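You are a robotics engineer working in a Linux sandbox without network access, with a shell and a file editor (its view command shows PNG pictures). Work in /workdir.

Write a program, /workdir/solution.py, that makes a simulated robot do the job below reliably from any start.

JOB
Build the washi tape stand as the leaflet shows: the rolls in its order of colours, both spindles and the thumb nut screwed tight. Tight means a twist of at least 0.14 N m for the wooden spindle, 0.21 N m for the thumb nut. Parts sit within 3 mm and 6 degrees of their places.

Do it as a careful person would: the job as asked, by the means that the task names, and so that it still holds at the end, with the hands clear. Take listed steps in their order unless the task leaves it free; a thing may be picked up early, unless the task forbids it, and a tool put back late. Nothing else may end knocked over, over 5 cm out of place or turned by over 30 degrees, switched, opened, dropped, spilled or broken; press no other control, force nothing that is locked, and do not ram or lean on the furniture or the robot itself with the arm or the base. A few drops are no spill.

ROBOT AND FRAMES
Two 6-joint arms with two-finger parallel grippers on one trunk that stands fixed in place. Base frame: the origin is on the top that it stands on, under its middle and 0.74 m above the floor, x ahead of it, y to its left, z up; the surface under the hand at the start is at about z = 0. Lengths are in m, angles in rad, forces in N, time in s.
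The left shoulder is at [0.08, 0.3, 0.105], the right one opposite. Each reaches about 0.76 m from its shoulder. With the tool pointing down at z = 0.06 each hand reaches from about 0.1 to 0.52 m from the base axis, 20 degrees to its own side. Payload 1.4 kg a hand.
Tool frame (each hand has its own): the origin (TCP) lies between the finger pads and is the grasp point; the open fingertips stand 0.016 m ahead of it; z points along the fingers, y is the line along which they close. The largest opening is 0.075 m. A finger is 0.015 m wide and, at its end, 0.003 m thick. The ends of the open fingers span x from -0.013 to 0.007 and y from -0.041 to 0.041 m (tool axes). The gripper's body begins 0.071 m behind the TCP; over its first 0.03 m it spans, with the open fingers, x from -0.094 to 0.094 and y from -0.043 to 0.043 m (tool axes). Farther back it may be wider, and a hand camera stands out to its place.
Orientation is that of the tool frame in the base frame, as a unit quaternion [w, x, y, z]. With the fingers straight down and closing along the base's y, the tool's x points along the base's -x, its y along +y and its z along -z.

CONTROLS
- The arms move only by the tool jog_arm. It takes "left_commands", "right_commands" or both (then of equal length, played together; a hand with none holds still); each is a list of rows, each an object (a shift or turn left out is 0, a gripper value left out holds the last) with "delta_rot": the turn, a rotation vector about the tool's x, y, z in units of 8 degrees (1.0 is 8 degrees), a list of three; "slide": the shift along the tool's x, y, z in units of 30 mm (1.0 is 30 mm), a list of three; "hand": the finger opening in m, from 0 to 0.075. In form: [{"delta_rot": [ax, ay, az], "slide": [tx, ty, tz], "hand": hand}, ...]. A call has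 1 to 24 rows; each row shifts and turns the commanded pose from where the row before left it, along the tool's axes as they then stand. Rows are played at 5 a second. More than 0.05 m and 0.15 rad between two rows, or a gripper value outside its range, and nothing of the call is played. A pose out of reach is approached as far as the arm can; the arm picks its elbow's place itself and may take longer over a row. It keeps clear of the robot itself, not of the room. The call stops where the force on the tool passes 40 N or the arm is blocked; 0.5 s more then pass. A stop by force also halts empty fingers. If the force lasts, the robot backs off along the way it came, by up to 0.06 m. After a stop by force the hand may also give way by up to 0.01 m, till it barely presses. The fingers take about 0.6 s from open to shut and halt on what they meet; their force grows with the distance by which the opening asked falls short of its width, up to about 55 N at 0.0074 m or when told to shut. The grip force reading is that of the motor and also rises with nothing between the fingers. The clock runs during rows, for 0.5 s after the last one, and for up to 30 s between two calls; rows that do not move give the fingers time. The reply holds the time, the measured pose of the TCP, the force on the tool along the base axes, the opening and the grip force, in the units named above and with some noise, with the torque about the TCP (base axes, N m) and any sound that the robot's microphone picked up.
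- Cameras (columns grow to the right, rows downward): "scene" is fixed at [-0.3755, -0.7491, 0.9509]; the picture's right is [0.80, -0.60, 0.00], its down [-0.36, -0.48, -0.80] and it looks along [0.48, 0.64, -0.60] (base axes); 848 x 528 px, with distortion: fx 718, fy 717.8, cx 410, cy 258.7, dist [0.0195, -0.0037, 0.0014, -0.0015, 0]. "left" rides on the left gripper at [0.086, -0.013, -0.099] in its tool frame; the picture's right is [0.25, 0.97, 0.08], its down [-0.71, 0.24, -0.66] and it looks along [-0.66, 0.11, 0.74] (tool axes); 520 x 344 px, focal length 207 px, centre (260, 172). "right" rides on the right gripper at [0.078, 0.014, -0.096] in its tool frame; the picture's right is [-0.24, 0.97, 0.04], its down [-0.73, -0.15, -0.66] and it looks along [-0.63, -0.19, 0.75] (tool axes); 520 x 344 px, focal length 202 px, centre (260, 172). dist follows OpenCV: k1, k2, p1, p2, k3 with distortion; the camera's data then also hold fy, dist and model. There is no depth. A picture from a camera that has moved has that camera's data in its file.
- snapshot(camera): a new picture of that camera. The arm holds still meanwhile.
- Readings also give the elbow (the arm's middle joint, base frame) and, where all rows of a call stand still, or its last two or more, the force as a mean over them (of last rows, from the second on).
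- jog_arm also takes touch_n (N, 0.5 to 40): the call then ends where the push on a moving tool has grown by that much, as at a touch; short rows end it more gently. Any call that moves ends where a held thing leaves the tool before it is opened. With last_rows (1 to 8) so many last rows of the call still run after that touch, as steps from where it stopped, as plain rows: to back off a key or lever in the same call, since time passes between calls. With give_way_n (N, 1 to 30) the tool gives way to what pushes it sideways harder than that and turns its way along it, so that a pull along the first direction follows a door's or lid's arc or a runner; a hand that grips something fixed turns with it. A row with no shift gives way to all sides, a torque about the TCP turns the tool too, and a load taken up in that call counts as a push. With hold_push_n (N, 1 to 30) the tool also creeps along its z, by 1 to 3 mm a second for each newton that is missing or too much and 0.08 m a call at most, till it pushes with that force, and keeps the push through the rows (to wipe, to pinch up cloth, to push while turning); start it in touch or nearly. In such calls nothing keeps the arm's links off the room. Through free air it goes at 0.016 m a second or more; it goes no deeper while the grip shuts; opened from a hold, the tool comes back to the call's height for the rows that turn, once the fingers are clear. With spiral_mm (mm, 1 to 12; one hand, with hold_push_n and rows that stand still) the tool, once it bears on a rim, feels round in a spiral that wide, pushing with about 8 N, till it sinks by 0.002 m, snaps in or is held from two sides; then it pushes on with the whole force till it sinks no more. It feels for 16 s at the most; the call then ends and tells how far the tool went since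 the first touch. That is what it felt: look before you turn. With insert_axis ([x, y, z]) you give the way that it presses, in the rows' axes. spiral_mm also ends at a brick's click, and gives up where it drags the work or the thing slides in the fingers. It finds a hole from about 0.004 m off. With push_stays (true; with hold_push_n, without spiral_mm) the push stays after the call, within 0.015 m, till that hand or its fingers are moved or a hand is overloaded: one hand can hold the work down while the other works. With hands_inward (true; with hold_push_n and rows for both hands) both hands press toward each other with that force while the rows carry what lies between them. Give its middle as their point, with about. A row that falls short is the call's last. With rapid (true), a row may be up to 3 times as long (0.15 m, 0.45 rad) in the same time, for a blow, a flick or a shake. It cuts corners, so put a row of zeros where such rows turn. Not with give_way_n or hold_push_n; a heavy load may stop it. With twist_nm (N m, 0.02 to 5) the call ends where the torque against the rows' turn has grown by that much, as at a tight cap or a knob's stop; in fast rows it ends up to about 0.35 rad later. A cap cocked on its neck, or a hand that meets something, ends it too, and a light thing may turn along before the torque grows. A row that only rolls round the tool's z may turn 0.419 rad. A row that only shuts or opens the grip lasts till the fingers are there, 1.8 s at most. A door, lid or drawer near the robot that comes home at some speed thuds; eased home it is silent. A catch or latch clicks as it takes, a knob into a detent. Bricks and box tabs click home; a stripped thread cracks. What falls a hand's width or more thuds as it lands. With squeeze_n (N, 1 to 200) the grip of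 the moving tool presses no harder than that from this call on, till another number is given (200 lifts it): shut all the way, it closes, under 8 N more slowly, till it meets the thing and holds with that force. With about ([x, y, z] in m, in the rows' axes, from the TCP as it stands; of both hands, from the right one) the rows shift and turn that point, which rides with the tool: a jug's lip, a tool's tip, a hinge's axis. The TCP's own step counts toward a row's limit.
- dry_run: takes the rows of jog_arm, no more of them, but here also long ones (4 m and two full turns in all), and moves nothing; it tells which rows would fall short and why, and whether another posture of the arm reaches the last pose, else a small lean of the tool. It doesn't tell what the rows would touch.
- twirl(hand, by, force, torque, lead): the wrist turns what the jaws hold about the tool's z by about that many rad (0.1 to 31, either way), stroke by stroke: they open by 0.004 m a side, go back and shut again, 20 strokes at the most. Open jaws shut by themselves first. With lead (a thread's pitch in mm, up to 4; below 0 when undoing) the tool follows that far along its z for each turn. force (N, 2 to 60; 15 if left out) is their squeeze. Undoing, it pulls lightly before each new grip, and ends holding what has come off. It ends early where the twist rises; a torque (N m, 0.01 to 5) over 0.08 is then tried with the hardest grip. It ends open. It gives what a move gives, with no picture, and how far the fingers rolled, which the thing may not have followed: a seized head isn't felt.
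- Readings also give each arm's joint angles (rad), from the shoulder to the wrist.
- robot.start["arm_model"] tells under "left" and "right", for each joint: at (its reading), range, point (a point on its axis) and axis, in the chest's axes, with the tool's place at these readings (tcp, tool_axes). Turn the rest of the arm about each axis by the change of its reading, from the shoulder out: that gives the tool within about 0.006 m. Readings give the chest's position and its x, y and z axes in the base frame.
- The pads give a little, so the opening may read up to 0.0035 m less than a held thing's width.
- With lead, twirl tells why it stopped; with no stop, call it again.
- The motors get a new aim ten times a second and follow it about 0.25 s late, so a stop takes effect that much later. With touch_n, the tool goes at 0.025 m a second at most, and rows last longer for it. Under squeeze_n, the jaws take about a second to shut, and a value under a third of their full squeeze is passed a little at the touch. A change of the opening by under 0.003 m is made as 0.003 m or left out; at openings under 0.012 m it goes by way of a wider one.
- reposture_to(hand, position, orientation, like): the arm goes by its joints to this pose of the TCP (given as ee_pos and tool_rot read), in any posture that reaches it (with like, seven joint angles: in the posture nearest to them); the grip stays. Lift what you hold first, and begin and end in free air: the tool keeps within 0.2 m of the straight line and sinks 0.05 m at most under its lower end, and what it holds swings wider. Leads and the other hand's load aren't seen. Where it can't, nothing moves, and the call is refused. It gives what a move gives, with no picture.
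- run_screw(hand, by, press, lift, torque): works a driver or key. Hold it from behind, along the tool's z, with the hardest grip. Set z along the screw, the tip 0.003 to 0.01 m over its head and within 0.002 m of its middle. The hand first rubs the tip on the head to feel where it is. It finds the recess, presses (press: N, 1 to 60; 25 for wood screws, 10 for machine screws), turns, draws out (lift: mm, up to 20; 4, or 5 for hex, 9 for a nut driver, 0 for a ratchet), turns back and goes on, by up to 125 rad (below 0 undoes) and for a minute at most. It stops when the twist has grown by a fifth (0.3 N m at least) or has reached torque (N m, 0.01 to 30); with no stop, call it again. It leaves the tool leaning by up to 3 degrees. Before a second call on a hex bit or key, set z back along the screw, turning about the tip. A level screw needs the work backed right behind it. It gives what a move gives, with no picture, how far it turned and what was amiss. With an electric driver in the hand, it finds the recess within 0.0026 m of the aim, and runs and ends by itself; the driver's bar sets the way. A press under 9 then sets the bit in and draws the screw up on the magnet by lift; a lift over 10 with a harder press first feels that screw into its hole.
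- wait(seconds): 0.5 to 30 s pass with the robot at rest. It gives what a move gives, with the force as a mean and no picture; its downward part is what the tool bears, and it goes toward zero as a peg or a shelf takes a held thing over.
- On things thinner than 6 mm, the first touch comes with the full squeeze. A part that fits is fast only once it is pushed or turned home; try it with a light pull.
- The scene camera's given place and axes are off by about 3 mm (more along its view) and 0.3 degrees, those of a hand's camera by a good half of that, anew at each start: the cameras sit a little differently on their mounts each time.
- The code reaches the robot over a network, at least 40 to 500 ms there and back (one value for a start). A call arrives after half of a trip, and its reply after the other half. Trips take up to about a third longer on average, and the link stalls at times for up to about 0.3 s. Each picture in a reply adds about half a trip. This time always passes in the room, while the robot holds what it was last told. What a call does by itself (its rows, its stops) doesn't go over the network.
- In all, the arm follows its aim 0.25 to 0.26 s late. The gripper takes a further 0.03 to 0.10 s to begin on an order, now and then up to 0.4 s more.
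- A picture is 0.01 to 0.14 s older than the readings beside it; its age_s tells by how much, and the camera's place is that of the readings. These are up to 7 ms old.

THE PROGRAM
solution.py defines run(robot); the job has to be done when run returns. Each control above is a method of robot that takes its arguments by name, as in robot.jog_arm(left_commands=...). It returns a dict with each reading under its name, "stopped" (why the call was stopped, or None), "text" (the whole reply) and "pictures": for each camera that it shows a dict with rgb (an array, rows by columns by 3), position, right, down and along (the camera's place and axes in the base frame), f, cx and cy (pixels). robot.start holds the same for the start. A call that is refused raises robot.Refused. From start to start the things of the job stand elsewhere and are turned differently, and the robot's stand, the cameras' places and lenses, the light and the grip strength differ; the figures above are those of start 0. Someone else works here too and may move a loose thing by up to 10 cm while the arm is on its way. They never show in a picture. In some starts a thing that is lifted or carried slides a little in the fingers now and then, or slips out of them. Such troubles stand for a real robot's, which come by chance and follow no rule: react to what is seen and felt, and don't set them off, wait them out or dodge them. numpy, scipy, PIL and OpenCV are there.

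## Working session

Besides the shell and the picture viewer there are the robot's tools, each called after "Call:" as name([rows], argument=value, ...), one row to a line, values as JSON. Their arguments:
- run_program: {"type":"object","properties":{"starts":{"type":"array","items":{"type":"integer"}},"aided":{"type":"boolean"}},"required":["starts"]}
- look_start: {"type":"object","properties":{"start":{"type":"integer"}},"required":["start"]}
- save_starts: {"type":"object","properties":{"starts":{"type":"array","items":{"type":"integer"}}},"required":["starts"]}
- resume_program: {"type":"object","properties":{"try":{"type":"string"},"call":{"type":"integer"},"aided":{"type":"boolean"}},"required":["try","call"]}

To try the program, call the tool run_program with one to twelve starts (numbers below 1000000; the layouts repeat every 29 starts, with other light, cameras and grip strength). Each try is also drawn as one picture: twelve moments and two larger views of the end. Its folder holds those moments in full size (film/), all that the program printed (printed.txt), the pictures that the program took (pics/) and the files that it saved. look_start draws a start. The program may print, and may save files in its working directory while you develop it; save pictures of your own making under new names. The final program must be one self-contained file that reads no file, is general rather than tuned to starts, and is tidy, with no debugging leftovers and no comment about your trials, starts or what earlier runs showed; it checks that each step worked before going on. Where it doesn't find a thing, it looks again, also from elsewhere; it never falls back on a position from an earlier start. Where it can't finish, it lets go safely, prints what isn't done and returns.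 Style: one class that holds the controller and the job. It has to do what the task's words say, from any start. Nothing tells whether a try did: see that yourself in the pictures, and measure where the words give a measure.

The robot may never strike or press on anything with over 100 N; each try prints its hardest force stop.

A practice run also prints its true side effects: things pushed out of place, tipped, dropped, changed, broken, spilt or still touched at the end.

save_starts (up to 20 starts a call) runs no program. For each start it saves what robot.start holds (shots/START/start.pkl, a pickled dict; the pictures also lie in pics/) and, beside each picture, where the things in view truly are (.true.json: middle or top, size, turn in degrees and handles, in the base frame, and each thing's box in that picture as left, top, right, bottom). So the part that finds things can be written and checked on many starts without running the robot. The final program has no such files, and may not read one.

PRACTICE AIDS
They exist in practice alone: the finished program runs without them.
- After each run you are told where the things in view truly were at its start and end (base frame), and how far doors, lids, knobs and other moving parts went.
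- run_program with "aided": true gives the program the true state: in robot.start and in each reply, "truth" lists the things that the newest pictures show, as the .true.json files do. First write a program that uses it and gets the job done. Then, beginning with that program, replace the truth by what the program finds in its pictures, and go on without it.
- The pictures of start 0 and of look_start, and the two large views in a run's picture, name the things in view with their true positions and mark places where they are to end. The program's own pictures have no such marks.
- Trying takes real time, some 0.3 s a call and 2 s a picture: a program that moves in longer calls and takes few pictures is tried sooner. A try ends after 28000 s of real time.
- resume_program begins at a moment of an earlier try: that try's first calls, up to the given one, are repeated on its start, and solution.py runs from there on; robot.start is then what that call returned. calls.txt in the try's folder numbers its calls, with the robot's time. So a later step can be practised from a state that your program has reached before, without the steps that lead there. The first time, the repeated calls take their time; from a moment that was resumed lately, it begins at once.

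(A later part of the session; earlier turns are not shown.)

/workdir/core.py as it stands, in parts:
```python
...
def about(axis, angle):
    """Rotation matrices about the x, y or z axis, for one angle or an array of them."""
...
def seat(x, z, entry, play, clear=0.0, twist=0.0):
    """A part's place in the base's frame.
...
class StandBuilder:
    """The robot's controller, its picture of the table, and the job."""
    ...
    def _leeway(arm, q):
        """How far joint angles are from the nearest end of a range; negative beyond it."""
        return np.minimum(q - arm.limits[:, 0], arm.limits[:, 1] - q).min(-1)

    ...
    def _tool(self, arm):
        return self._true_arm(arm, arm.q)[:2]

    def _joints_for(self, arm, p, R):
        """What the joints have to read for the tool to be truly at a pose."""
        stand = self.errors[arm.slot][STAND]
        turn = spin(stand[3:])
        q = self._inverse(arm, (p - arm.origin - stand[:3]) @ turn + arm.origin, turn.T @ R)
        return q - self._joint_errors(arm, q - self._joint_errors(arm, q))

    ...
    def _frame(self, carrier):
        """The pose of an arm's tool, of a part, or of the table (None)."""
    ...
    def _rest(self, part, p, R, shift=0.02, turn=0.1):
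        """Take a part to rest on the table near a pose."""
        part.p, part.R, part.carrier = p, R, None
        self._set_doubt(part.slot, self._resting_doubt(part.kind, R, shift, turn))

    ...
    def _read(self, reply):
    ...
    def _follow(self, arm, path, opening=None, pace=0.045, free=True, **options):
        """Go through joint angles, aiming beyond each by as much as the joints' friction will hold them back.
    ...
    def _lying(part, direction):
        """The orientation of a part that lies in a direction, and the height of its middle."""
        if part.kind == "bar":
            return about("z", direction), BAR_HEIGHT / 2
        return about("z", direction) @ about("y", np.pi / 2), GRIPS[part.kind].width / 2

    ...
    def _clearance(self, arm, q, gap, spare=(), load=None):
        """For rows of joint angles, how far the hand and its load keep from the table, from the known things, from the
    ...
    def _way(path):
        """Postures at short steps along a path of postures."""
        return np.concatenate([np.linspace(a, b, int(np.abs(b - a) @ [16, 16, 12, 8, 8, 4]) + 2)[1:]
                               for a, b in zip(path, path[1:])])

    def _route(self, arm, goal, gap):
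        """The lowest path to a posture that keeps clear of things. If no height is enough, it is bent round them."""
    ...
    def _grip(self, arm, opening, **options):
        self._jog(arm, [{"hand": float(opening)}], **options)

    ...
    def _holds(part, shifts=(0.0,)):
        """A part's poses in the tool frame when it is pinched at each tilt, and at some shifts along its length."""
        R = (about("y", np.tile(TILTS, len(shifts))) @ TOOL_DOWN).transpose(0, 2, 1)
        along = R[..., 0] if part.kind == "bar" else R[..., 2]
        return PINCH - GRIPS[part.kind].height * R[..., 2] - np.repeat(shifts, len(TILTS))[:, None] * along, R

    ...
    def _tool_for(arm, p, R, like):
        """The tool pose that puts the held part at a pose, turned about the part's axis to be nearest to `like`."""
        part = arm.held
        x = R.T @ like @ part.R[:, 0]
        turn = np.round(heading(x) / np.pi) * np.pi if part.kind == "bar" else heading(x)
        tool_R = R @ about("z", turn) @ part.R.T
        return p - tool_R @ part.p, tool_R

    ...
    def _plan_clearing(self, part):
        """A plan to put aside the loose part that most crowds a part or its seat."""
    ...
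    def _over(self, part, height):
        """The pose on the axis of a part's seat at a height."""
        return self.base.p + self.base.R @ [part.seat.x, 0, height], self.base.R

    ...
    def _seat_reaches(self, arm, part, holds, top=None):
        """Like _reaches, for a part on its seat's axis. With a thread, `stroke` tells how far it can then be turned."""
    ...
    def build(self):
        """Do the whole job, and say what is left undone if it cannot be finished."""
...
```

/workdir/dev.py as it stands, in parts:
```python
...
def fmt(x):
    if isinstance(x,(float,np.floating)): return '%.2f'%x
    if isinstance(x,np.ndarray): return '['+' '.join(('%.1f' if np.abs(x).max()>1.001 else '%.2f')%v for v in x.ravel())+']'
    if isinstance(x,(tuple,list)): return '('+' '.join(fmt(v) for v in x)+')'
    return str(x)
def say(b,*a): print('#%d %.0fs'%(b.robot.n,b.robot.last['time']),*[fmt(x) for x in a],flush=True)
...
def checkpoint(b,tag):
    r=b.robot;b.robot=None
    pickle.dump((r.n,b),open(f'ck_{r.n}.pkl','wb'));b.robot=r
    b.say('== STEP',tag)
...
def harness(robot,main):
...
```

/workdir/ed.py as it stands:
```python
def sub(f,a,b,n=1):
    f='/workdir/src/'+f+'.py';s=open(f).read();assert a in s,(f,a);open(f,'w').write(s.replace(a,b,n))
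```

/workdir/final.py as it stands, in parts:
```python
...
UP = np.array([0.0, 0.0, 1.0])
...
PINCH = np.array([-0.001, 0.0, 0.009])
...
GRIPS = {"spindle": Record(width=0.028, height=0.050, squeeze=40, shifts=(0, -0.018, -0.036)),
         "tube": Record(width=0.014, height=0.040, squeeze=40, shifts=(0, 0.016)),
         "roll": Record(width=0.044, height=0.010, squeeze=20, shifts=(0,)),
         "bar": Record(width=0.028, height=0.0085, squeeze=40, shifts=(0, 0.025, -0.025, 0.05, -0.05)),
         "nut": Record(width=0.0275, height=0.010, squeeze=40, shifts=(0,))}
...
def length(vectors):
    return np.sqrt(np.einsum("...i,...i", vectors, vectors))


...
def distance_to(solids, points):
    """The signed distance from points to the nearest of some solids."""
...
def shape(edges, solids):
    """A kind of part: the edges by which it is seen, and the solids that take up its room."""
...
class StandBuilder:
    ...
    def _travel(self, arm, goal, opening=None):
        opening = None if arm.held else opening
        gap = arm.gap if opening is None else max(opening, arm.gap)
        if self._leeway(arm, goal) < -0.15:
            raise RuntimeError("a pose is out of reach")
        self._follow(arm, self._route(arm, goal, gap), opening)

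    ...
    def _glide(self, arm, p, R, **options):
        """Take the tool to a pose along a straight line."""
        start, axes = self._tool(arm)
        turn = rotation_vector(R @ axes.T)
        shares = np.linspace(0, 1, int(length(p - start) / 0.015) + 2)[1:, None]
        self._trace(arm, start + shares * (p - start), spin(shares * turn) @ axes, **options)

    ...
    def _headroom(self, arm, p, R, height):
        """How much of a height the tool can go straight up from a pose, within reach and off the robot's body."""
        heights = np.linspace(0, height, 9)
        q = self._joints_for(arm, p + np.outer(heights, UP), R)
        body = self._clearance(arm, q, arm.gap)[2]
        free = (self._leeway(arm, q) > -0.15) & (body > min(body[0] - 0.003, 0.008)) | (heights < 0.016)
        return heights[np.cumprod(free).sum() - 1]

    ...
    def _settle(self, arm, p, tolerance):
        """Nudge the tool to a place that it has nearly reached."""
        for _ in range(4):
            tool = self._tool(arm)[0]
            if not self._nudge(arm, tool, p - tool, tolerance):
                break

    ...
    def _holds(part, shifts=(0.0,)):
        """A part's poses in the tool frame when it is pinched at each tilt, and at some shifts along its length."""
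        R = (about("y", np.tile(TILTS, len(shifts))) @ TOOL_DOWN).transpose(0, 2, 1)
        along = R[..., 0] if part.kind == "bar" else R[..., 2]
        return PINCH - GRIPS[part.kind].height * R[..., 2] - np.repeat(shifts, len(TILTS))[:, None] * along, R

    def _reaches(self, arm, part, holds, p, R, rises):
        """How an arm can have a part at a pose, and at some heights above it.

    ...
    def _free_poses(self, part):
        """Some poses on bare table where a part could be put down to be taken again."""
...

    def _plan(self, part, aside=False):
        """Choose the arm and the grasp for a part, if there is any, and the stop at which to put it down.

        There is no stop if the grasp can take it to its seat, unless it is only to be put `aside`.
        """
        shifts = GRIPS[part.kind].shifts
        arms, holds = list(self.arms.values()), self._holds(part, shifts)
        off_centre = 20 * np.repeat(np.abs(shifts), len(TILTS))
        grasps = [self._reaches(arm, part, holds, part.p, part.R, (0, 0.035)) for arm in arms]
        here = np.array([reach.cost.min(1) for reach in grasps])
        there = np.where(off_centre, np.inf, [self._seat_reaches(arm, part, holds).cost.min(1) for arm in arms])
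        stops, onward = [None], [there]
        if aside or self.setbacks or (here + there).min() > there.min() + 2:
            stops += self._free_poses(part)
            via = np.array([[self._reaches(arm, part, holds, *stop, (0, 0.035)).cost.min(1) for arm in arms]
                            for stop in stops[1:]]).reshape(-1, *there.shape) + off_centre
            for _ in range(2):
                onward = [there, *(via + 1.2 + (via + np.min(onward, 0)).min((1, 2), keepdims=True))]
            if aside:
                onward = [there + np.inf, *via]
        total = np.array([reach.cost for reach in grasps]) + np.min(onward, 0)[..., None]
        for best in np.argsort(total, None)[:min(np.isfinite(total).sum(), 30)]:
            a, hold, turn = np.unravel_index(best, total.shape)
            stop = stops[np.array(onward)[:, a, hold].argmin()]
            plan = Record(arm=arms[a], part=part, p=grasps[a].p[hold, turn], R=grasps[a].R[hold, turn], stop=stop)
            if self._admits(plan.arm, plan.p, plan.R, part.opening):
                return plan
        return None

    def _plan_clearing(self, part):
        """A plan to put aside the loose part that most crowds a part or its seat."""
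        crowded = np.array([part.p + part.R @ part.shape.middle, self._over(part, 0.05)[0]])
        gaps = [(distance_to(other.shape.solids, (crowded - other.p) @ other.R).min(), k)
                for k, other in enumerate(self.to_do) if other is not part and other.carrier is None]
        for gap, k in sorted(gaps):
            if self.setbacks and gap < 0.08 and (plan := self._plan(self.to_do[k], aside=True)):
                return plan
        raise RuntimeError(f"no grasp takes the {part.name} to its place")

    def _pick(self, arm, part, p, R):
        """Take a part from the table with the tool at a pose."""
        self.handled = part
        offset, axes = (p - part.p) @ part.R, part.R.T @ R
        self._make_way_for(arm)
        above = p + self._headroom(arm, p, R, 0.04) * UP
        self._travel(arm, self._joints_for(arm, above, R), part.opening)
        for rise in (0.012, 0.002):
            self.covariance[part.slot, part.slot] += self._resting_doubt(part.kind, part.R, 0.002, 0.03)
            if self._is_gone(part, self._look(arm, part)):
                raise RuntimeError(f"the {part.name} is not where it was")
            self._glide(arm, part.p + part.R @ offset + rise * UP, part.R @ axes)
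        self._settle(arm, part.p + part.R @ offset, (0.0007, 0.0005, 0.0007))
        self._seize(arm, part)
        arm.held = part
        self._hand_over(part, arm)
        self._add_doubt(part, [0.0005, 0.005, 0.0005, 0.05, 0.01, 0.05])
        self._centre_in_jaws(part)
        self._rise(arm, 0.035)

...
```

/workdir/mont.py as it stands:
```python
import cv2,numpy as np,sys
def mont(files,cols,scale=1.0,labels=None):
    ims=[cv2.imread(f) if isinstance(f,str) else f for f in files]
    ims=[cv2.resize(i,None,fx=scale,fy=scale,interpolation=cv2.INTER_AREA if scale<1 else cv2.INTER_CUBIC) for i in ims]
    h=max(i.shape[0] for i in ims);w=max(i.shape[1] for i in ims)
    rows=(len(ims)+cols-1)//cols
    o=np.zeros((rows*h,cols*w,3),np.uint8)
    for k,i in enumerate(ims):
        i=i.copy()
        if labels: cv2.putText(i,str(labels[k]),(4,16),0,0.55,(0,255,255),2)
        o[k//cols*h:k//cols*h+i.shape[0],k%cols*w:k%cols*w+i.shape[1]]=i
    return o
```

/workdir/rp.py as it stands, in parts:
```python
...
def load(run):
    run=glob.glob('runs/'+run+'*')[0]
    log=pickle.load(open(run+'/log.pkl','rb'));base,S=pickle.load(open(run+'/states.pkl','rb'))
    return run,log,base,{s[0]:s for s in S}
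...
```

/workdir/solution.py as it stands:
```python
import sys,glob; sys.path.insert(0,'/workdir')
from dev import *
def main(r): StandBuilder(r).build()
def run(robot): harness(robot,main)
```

```bash
cd /workdir && cat src/f_survey.py; d=$(ls -d runs/036*306*); ls $d | head -30; grep -n -A40 'STEP brass' $d/out.txt | cut -c1-220
```

```text
    # ---------------------------------------------------------------- looking round

    def _park(self, arm):
        """Fold an arm away to its own side."""
        if np.abs(arm.parked - arm.q).max() > 0.1:
            self._travel(arm, arm.parked, FULL_OPENING)

    def _vantages(self, arm, points, count, facing):
        """Some postures high above the things from which, taken together, the hand's camera sees points well."""
        azimuth, reach, height, tilt, lean, roll = self.random.uniform(
            [-1.5, 0.17, 0.16, 0, -0.3, -2], [1.5, 0.45, 0.27, 0.7, 0.3, 2], (2500, 6)).T
        turn = about("z", azimuth)
        q = self._joints_for(arm, arm.origin * [1, 1, 0] + reach[:, None] * turn[..., 0] + height[:, None] * UP,
                             turn @ about("y", -tilt) @ about("x", lean) @ about("z", roll) @ TOOL_DOWN)
        q = q[self._leeway(arm, q) > 0.05]
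        q = q[self._clearance(arm, q, FULL_OPENING, load=arm.held).min(0) > 0.024]
        camera = self.cameras[arm.name]
        p, R = self._true_arm(arm, q)[:2]
        local = (points - p[:, None]) @ R
        rays = (local - camera.p) @ R.transpose(0, 2, 1)
        merit = sample(camera.clear, project(camera, local)) * np.clip(-2 * np.sum(unit(rays) * facing, -1) - 0.6, 0, 1)
        merit *= (0.3 / length(rays)) ** 2
        chosen = []
        for _ in range(count):
            chosen.append(np.argmin(np.exp(-1.5 * (merit + merit[chosen].sum(0))).sum(1)
                                    + sum(1e3 * (np.abs(q - q[k]).max(1) < 0.4) for k in chosen)))
        return sorted(q[chosen], key=lambda angles: (angles[5] > 0, angles[0] * np.sign(angles[5])))

    def _make_way_for(self, arm):
        self._park(self._other(arm))
        self.busy = arm

    def _look_at(self, arm, points, count, facing=UP):
        """Look at some points from a number of places, and give the views one by one."""
        self._make_way_for(arm)
        for q in self._vantages(arm, points, count, facing):
            self._travel(arm, q, FULL_OPENING)
            yield self._study(self._snapshot(arm.name))

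    def _look_everywhere(self):
        area = TABLE[12:-28:10, 15:-10:10].reshape(-1, 3)
        area = area[distance_to(TRUNK + self.feet, area + 0.01 * UP) > 0.01]
        for arm in self.arms.values():
            self._park(arm)
        yield self._study(self._snapshot("scene"))
        yield from self._look_at(self.right, area[area[:, 1] < 0.15], 4)
        yield from self._look_at(self.left, area[area[:, 1] > -0.15], 8)

    def _survey(self):
        """Find all parts, the table's free places and the front of the base. The rolls serve to calibrate the arms."""
        if self.bare.any(): return #D
        views = []
        for needed in (0.55, 0.45, 0.3):
            for view in self._look_everywhere():
                views.append(view)
                for roll in self.rolls:
                    if roll.p is None or roll.misses > 1:
                        self._find(roll, [view], 0.2)
            for view in views:
                with self._recalled(view):
                    self._place_camera(view)
            for part in self.parts:
                if part.p is None or self._evidence(part, part.p, part.R, views) < needed:
                    self._find(part, views, needed)
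            missing = [part.name for part in self.parts if part.p is None]
            if not missing:
                break
        else:
            raise RuntimeError("not found: " + ", ".join(missing))
        self._map_table(views)
        self.floor = 0.0
        self.covariance *= 2
        # From here on the left arm's foot fixes the table frame, so that the map stays true.
        foot = [OFFSET.start, STAND.start, STAND.start + 1, STAND.stop - 1]
        self._learn(np.eye(len(self.covariance))[foot], 1e7 * np.eye(len(foot)), np.zeros(len(foot)))
        self._find_front(views)

    def _find_front(self, views):
        for _ in range(5):
            if self._read_label(views):
                return
            sides = np.outer([1, -1], self.base.R[:, 1])
            views = views + list(self._look_at(self.busy, self.base.p + PLATE_HALF[1] * sides, 2, sides))
        raise RuntimeError("the label on the base cannot be seen")

    def _find_on_seat(self, part, views):
        """Whether some views show a part on its seat."""
        if part is self.base or self.base.p is None:
            return False
        heights = part.seat.z + THREAD_LENGTH * np.array([0, 0.5, 1] if part.seat.twist else [0])
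        evidence = [self._evidence(part, *self._over(part, height), views) for height in heights]
        if max(evidence) > 0.4:
            self._seat(part, heights[np.argmax(evidence)])
        return max(evidence) > 0.4

    def _find_again(self, part):
        """Look for a part that is not where it was: first round its last place, then all over the table."""
        searches = [(self._look_everywhere(), 0.55), (self._look_everywhere(), 0.35)]
        last, mounted = None if part.p is None else self._frame(part)[0], part.carrier is self.base
        if last is not None:
            around = last * [1, 1, 0] + np.mgrid[-2:3, -2:3, 0:1].reshape(3, -1).T * 0.045
            searches.insert(0, (self._look_at(self.busy, around, 4), 0.5))
        part.p, self.floor, views = None, ABOVE_ALL, []
        try:
            for search, needed in searches:
                views += search
                if self._find_on_seat(part, views) or self._find(part, views, needed, part is not self.base):
                    break
        finally:
            part.misses, self.floor = 0, 0.0
        if part.p is None:
            if not mounted:
                raise RuntimeError(f"the {part.name} cannot be found")
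            self._seat(part, part.seat.z)
        if last is not None and length(self._frame(part)[0] - last) < 0.004:
            self.false_alarms.add(part.name)
        if part is self.base:
            self._find_front(views)

    def _find_missing(self, needed):
        """Look for the loose parts, and for the one that is needed now, if they have been missed."""
        for part in [needed, *self.parts]:
            if (part.carrier is None or part is needed) and (part.p is None or part.misses > 1):
                self._find_again(part)

    def _is_gone(self, part, scores, needed=MISMATCH):
        """Whether a look has missed a part, unless that has proved wrong before in this step."""
        return scores.get(part.name, 1) < needed and part.name not in self.false_alarms

    def _look(self, arm, *last):
        """Take a picture with a hand's camera as it stands, allowing for things having been nudged."""
        for part in self._known_parts():
            if part.carrier is None:
                self._add_doubt(part, [0.0002, 0.0002, 0, 0, 0, 0.002 * (part.kind in ("base", "bar"))])
        view = self._study(self._snapshot(arm.name), last)
        self.said(view, arm) #D
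        return view.scores
calls.txt
ck_173.pkl
ck_29.pkl
ck_292.pkl
film
film.png
log.pkl
out.txt
pics
printed.txt
solution.py
states.pkl
125:#292 501s == STEP brass tube
126-#292 501s plan brass tube right cost 1.31 0.21 0.83 tilt -21.00 0 via None
127-#295 509s  look 10 base 0.96 ()
128-#297 510s  look 10 base 0.87 ((brass  0.17))
129-#297 510s SETBACK RuntimeError('the brass tube is not where it was')
130-#307 527s find brass tube 4 1.59 [309.4 -54.7 7.0] [-0.31 -0.95 -0.00]
131-#307 527s plan teal roll right cost 0.56 0.31 0.60 tilt -7.00 0 via ([0.22 -0.12 0.00] 1.00)
132-#309 545s  look 6 base None ()
133-#311 546s  look 5 base None ()
134-#315 552s seized 42.40 [0.3 0.0 18.8] [-2.5 -1.7 -0.1]
135-#318 555s  look 7 base 0.96 ((pink r 0.00)) held 0.99 [0.6 0.1 18.8] [-7.4 -0.1]
136-#321 559s set down [220.5 -121.0 0.1] [0.00 0.00 1.00] [-0.30 -1.00 0.50]
137-#322 560s plan teal roll right cost 0.47 0.22 0.63 tilt 0.00 0 via ([0.22 -0.12 0.00] 1.00)
138-#324 568s  look 7 base None ((pink r 0.00))
139-#326 570s  look 8 base None ()
140-#331 575s seized 43.20 [-1.3 0.0 18.8] [-0.30 -0.20 -0.20]
141-#334 578s  look 6 base None ((pink r 0.00)) held 0.93 [-0.9 0.2 19.4] [-1.1 -0.4]
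142-#337 581s set down [220.0 -119.3 -0.6] [-0.00 0.00 1.00] [0.70 -0.40 1.00]
143-#338 582s plan teal roll right cost 0.55 0.27 0.66 tilt -7.00 0 via ([0.25 -0.17 0.00] 1.00)
144-#340 590s  look 7 base None ()
145-#342 592s  look 6 base None ()
146-#346 596s seized 43.20 [-0.8 -0.0 18.0] [-1.00 0.30 0.90]
147-#349 601s  look 5 base None () held 0.98 [-0.3 -0.3 17.0] [-6.7 0.1]
148-#352 605s set down [251.4 -167.9 0.2] [0.01 0.00 1.00] [1.0 1.5 1.6]
149-#353 606s plan teal roll right cost 0.57 0.30 0.54 tilt 0.00 0 via ([0.14 0.06 0.00] 1.00)
150-#355 616s  look 8 base None ()
151-#357 618s  look 8 base None ()
152-#360 622s seized 43.20 [-1.0 -0.0 18.7] [0.4 -0.9 1.6]
153-#363 626s  look 5 base None () held 1.00 [-0.6 0.1 19.3] [-0.59 0.24]
154-#366 630s set down [139.9 57.4 0.3] [0.00 -0.01 1.00] [0.20 0.50 0.00]
155-#367 631s plan orange roll right cost 0.62 0.37 0.69 tilt 0.00 0 via ([0.14 -0.10 0.00] 1.00)
156-#369 642s  look 6 base 0.84 ()
157-#371 643s  look 5 base 0.89 ()
158-#375 648s seized 43.20 [-1.2 -0.0 18.8] [-0.8 -1.9 -0.2]
159-#378 651s  look 7 base 0.91 () held 0.97 [-1.0 0.1 19.1] [-0.81 -0.16]
160-#381 654s set down [139.1 -104.1 -1.3] [0.00 0.00 1.00] [-0.3 -0.8 3.6]
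161-#382 655s SETBACK RuntimeError('no grasp takes the brass tube to its place')
162-#392 675s find orange roll 4 0.84 [138.1 -103.6 0.0] [0.00 -0.00 1.00]
163-#392 675s SETBACK RuntimeError('no grasp takes the brass tube to its place')
164-#402 702s find brass tube 4 1.66 [289.1 -116.2 7.0] [0.32 0.95 -0.00]
165-#402 702s SETBACK RuntimeError('no grasp takes the brass tube to its place')
```

```bash
cd /workdir && export OMP_NUM_THREADS=1 OPENBLAS_NUM_THREADS=1 && cat > t306.py <<'E'
from rp import *
run,log,base,S=load('036_start306')
n,b=pickle.load(open(run+'/ck_292.pkl','rb'))
for part in b.parts: part.shape=SHAPES[part.kind]
tube=[p for p in b.parts if p.kind=='tube'][0]
print('tube est',tube.p*1e3, 'aim',b.right.aim,'moves',b.right.moves,'lag',b.right.lag)
for k in range(292,298):
    name,kw,r=log[k]
    if 'right_ee_pos' in r:
        b._read(r); p,R=b._tool(b.right)
        print(k,name,np.array(r['right_ee_pos'])*1e3,'true tool',p*1e3,'tube top in tool',(tube.p+UP*.0645-p)@R*1e3,'pinch',(tube.p+UP*.04-p)@R*1e3, r['right_finger_gap'], len(kw.get('right_commands',[])))
    if k in S:
        tp=S[k][4]['brass tube'][0]; cam=S[k][1:3]
        print('   tube after look',tp*1e3,'in cam',(tp-cam[0])@cam[1]*1e3)
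        c=b.cameras['right']
        print('   in tool', (c.p+c.R@((tp+UP*.0645-cam[0])@cam[1]))*1e3)
    for t in r.get('truth') or []:
        if 'tube' in t['name']: print('   T',t['centre'],t['tilt'])
# lying tube
b.say=lambda *a:print(*[fmt(x) for x in a])
R,h=b._lying(tube,np.radians(-108)); b._rest(tube,np.array([.3094,-.0547,.007]),R)
print(tube.R[:,2])
holds=b._holds(tube,GRIPS['tube'].shifts)
for arm in b.arms.values():
    turns = about("z", np.arange(0, 6.28, TURN_STEP))
    tool_R = tube.R @ turns @ holds[1].transpose(0, 2, 1)[:, None]
    tool_p = tube.p - (tool_R @ holds[0][:, None, :, None])[..., 0]
    q = b._joints_for(arm, tool_p, tool_R)
    ok=(b._leeway(arm,q)>.03)& (tool_R[..., 2, 2] < -0.3) & (np.abs(tool_R[..., 2, 1]) < 0.14)
    if ok.any():
        c=b._clearance(arm,q[ok],tube.opening,spare=[tube])
        for i,cc in zip(np.argwhere(ok),c.T): print(arm.name,int(np.degrees(TILTS[i[0]%len(TILTS)])),i[0]//len(TILTS),i[1],cc*1e3)
E
python3 t306.py
```

```text
tube est [ 289.84 -116.61    0.1 ] aim [-1.1  -0.37  1.68  1.44  1.56 -0.01] moves [6. 6. 6. 6. 6. 6.] lag [0.   0.01 0.01 0.01 0.01 0.01]
   tube after look [ 289.84 -116.61    0.1 ] in cam [-92.71 -48.43 278.97]
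   in tool [-62.04 -91.63  86.57]
   T [0.291, -0.115, 0.03] 0
293 jog_arm [ 151.9 -477.7  232.3] true tool [ 149.4  -475.42  231.23] tube top in tool [298.54 288.81  60.78] pinch [307.28 289.09  83.67] 0.075 0
   T [0.291, -0.115, 0.03] 0
294 jog_arm [ 291.  -121.5   83.1] true tool [ 291.33 -127.08   82.79] tube top in tool [ 1.32  9.22 18.86] pinch [ 9.77  9.3  41.86] 0.0284 13
   T [0.291, -0.115, 0.03] 0
   tube after look [ 290.25 -115.85    0.18] in cam [  1.88 -68.85 172.  ]
   in tool [ 3.15 12.19 19.86]
   T [0.291, -0.115, 0.03] 0
296 jog_arm [307.6 -99.8  77.5] true tool [ 308.07 -105.42   76.49] tube top in tool [24.34  2.41  0.97] pinch [35.45  2.28 22.8 ] 0.0284 2
   T [0.296, -0.102, 0.03] 24
   tube after look [ 290.3  -115.79    0.19] in cam [ -8.81 -78.7  136.6 ]
   in tool [27.22  5.22  2.13]
   T [0.296, -0.102, 0.03] 24
[-0.31 -0.95  0.  ]
left -90 0 0 [ -0.    13.98 137.55 -16.  ]
left -100 0 0 [ -1.11  -1.83 160.43   0.13]
left -115 0 0 [ -2.3   -3.38 178.21    inf]
left -90 1 0 [ -0.    23.33 128.02 -16.  ]
left -100 1 0 [ -1.11   2.2  150.84 -12.08]
left -115 1 0 [ -2.3   -8.78 177.42  -3.11]
right 21 0 12 [-59.78  11.79  51.19 -48.1 ]
right 28 0 12 [-43.52  19.16  67.87 -29.43]
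right 35 0 12 [-26.74  25.    86.85 -11.03]
right 45 0 12 [ -2.9   25.   111.8  265.98]
right 52 0 12 [ -2.83  25.   130.36 269.24]
right 59 0 12 [ -2.56  25.   146.76 292.8 ]
right 70 0 12 [ -1.97  25.   164.45  53.98]
right 80 0 12 [ -1.11  18.1  176.24  43.  ]
right 90 0 12 [ -0.     1.01 180.97  27.2 ]
right 100 0 12 [ -0.59 -10.56 182.1   -9.07]
right 115 0 12 [ -1.03 -21.61 186.23 -14.93]
right 21 1 12 [-59.78   9.69  45.36 -73.94]
right 28 1 12 [-43.52  16.62  61.39 -83.52]
right 35 1 12 [-26.74  22.82  80.48 -66.74]
right 45 1 12 [ -2.9   25.   105.52 -42.34]
right 52 1 12 [ -2.83  25.   123.22 -25.32]
right 59 1 12 [ -2.56  25.   140.79  -6.3 ]
right 70 1 12 [ -1.97  25.   159.86  28.82]
right 80 1 12 [ -1.11  25.   173.58    inf]
right 90 1 12 [ -0.    16.93 180.86  18.56]
right 100 1 12 [ -0.59   5.4  181.6   13.76]
right 115 1 12 [ -1.03 -18.25 185.03 -22.8 ]
```

```bash
cd /workdir && export OMP_NUM_THREADS=1 OPENBLAS_NUM_THREADS=1 && cat > e1.py <<'E'
from ed import sub
sub('a_head','"tube": Record(width=0.014, height=0.040,','"tube": Record(width=0.014, height=0.037,')
sub('e_move','''        """A part's poses in the tool frame when it is pinched at each tilt, and at some shifts along its length."""
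''','''        """A part's poses in the tool frame when it is pinched at each tilt, and at some shifts along its length.

        A thin part is pinched nearer to the fingertips, so that they clear the table where it lies.
        """
        grip = GRIPS[part.kind]
        pinch = PINCH + [0, 0, max(0.010 - grip.width / 2, 0)]
''')
sub('e_move','return PINCH - GRIPS[part.kind].height * R[..., 2] -','return pinch - grip.height * R[..., 2] -')
sub('g_carry','''    def _plan(self, part, aside=False):''','''    def _plan(self, part, aside=()):''')
sub('g_carry','''unless it is only to be put `aside`.''','''unless it is only to be put at one of the poses `aside`.''')
sub('g_carry','''            stops += self._free_poses(part)
''','''            stops += aside or self._free_poses(part)
''')
sub('g_carry','''        gaps = [(distance_to(other.shape.solids, (crowded - other.p) @ other.R).min(), k)
                for k, other in enumerate(self.to_do) if other is not part and other.carrier is None]
        for gap, k in sorted(gaps):
            if self.setbacks and gap < 0.08 and (plan := self._plan(self.to_do[k], aside=True)):
                return plan
''','''
        def gap(other, pose=None):
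            p, R = pose or (other.p, other.R)
            return distance_to(other.shape.solids, (crowded - p) @ R).min()

        for other in sorted((other for other in self.to_do if other is not part and other.carrier is None), key=gap):
            if self.setbacks and gap(other) < 0.07:
                poses = [pose for pose in self._free_poses(other) if gap(other, pose) > 0.075]
                if poses and (plan := self._plan(other, poses)):
                    return plan
''')
sub('g_carry','''        above = p + self._headroom(arm, p, R, 0.04) * UP
        self._travel(arm, self._joints_for(arm, above, R), part.opening)
        for rise in (0.012, 0.002):
''','''        hover = self._headroom(arm, p, R, 0.048)
        self._travel(arm, self._joints_for(arm, p + hover * UP, R), part.opening)
        for rise, lower in ((hover, 0.012), (0.012, 0.002)):
''')
sub('g_carry','''            self._glide(arm, part.p + part.R @ offset + rise * UP, part.R @ axes)
''','''            self._settle(arm, part.p + part.R @ offset + rise * UP, (0.004, 0.008, 0.004))
            self._glide(arm, part.p + part.R @ offset + lower * UP, part.R @ axes)
''')
E
python3 e1.py && python3 build.py && awk 'length>120' final.py; cat smoke.py | head -40
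```

```text
unused own in _relative_motion
import sys;sys.argv=['','[]']
import core;adm=core.StandBuilder._admits
from g9 import *
i=6
s=pickle.load(open(f'shots/{i}/start.pkl','rb'));b=StandBuilder(Record(start=s,dry=True,dry_run=lambda **k:{'text':str(len(list(k.values())[0]))},jog_arm=lambda **k:dict(s,stopped=None)));from_truth(b,truth(i));b.floor=0;b.bare[:]=True;b.wall[:]=.55
StandBuilder.say=lambda b,*a:print(*[fmt(x) for x in a]);StandBuilder._admits=adm;b._make_way_for=lambda a:None
for part in b.to_do[::4]:
    t=time.time();pl=b._plan(part);q=b._joints_for(pl.arm,pl.p+b._headroom(pl.arm,pl.p,pl.R,.04)*UP,pl.R);print(part.name,len(b._route(pl.arm,q,.06)),b._clearance(pl.arm,q[None],.06)[:,0],time.time()-t);b._travel(pl.arm,q,.06)
```

```bash
cd /workdir && export OMP_NUM_THREADS=1 OPENBLAS_NUM_THREADS=1 && cat > drop2.py <<'E'
"""practice: the whole job, but the jaws let go of the tube once on its way"""
import sys,glob; sys.path.insert(0,'/workdir')
from dev import *
done=set()
fetch=StandBuilder._fetch
def _fetch(b,part):
    arm=fetch(b,part)
    if part.kind in KINDS and part.name not in done:
        done.add(part.name);rng=np.random.default_rng(int(abs(b.base.p[0])*1e6))
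        reach=b._seat_reaches(arm,part,None,part.seat.entry)
        goal=b._joints_for(arm,*b._tool_for(arm,*b._over(part,part.seat.entry+.014),reach.R[0,reach.cost.argmin()]))
        way=b._way([arm.q,*b._route(arm,goal,arm.gap)]);share=rng.uniform(.2,1)
        b._follow(arm,way[:int(share*len(way))+1:2]);b.say('DROPPING',part.name,share,b._frame(part)[0]*1e3)
        b._grip(arm,part.opening);b.robot.wait(seconds=1)
        raise RuntimeError('practice drop')
    return arm
KINDS=('tube','nut')
StandBuilder._fetch=_fetch
again=StandBuilder._find_again
def _again(b,part):
    b.checkpoint('again '+part.name)
    try: again(b,part)
    finally:
        key=part.name.split()[0] if part.kind=='roll' else ''
        b.say('AGAIN',part.name,part.p is not None and ((part.p+part.R@part.shape.middle)*1e3,np.degrees(np.arccos(np.clip(part.R[2,2],-1,1)))),[(np.array(t['centre'])*1e3,t['tilt']) for t in b.robot.truth or [] if key in t['name'] and part.kind in t['name'] and 'cap' not in t['name']])
StandBuilder._find_again=_again
def main(r): StandBuilder(r).build()
def run(robot): harness(robot,main)
E
python3 smoke.py && cp drop2.py solution.py && cat >> t306.py <<'E'
b.robot=Record(dry_run=lambda **k:{'text':''})
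for flip in (0,np.pi):
    R,h=b._lying(tube,np.radians(-108)+flip); b._rest(tube,np.array([.30,-.085,.007])-R@tube.shape.middle,R);b._plan(tube)
b.setbacks=1;pl=b._plan_clearing(tube)
E
python3 t306.py | tail -4
```

```text
plan left spindle right cost 9.63 0.24 3.55 tilt 90.00 0 via ([0.32 -0.18 0.01] 0.00)
left spindle 2 [0.05 0.02 0.05  inf] 7.774497985839844
plan teal roll left cost 1.68 0.83 0.35 tilt 14.00 0 via None
teal roll 1 [0.04 0.03 0.02  inf] 0.43317556381225586
plan purple roll right cost 1.25 0.71 0.26 tilt 14.00 0 via None
bending route 79.09
purple roll 4 [0.04 0.03 0.03  inf] 1.6720211505889893
bending route 79.06
plan thumb nut left cost 2.20 0.45 1.68 tilt 7.00 0 via None
thumb nut 3 [0.04 0.03 0.03  inf] 0.44177961349487305
right 100 1 12 [  2.37   1.91 181.65   0.48]
right 115 1 12 [  1.68 -15.96 185.24  -8.9 ]
plan brass tube right cost 3.25 0.30 0.81 tilt 45.00 0 via None
plan brass tube right cost 5.59 0.54 0.81 tilt -100.00 0 via ([0.30 -0.09 0.01] 0.00)Traceback (most recent call last):
  File "/workdir/t306.py", line 36, in <module>
    b.setbacks=1;pl=b._plan_clearing(tube)
                    ~~~~~~~~~~~~~~~~^^^^^^
  File "/workdir/core.py", line 1522, in _plan_clearing
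    raise RuntimeError(f"no grasp takes the {part.name} to its place")
RuntimeError: no grasp takes the brass tube to its place
```

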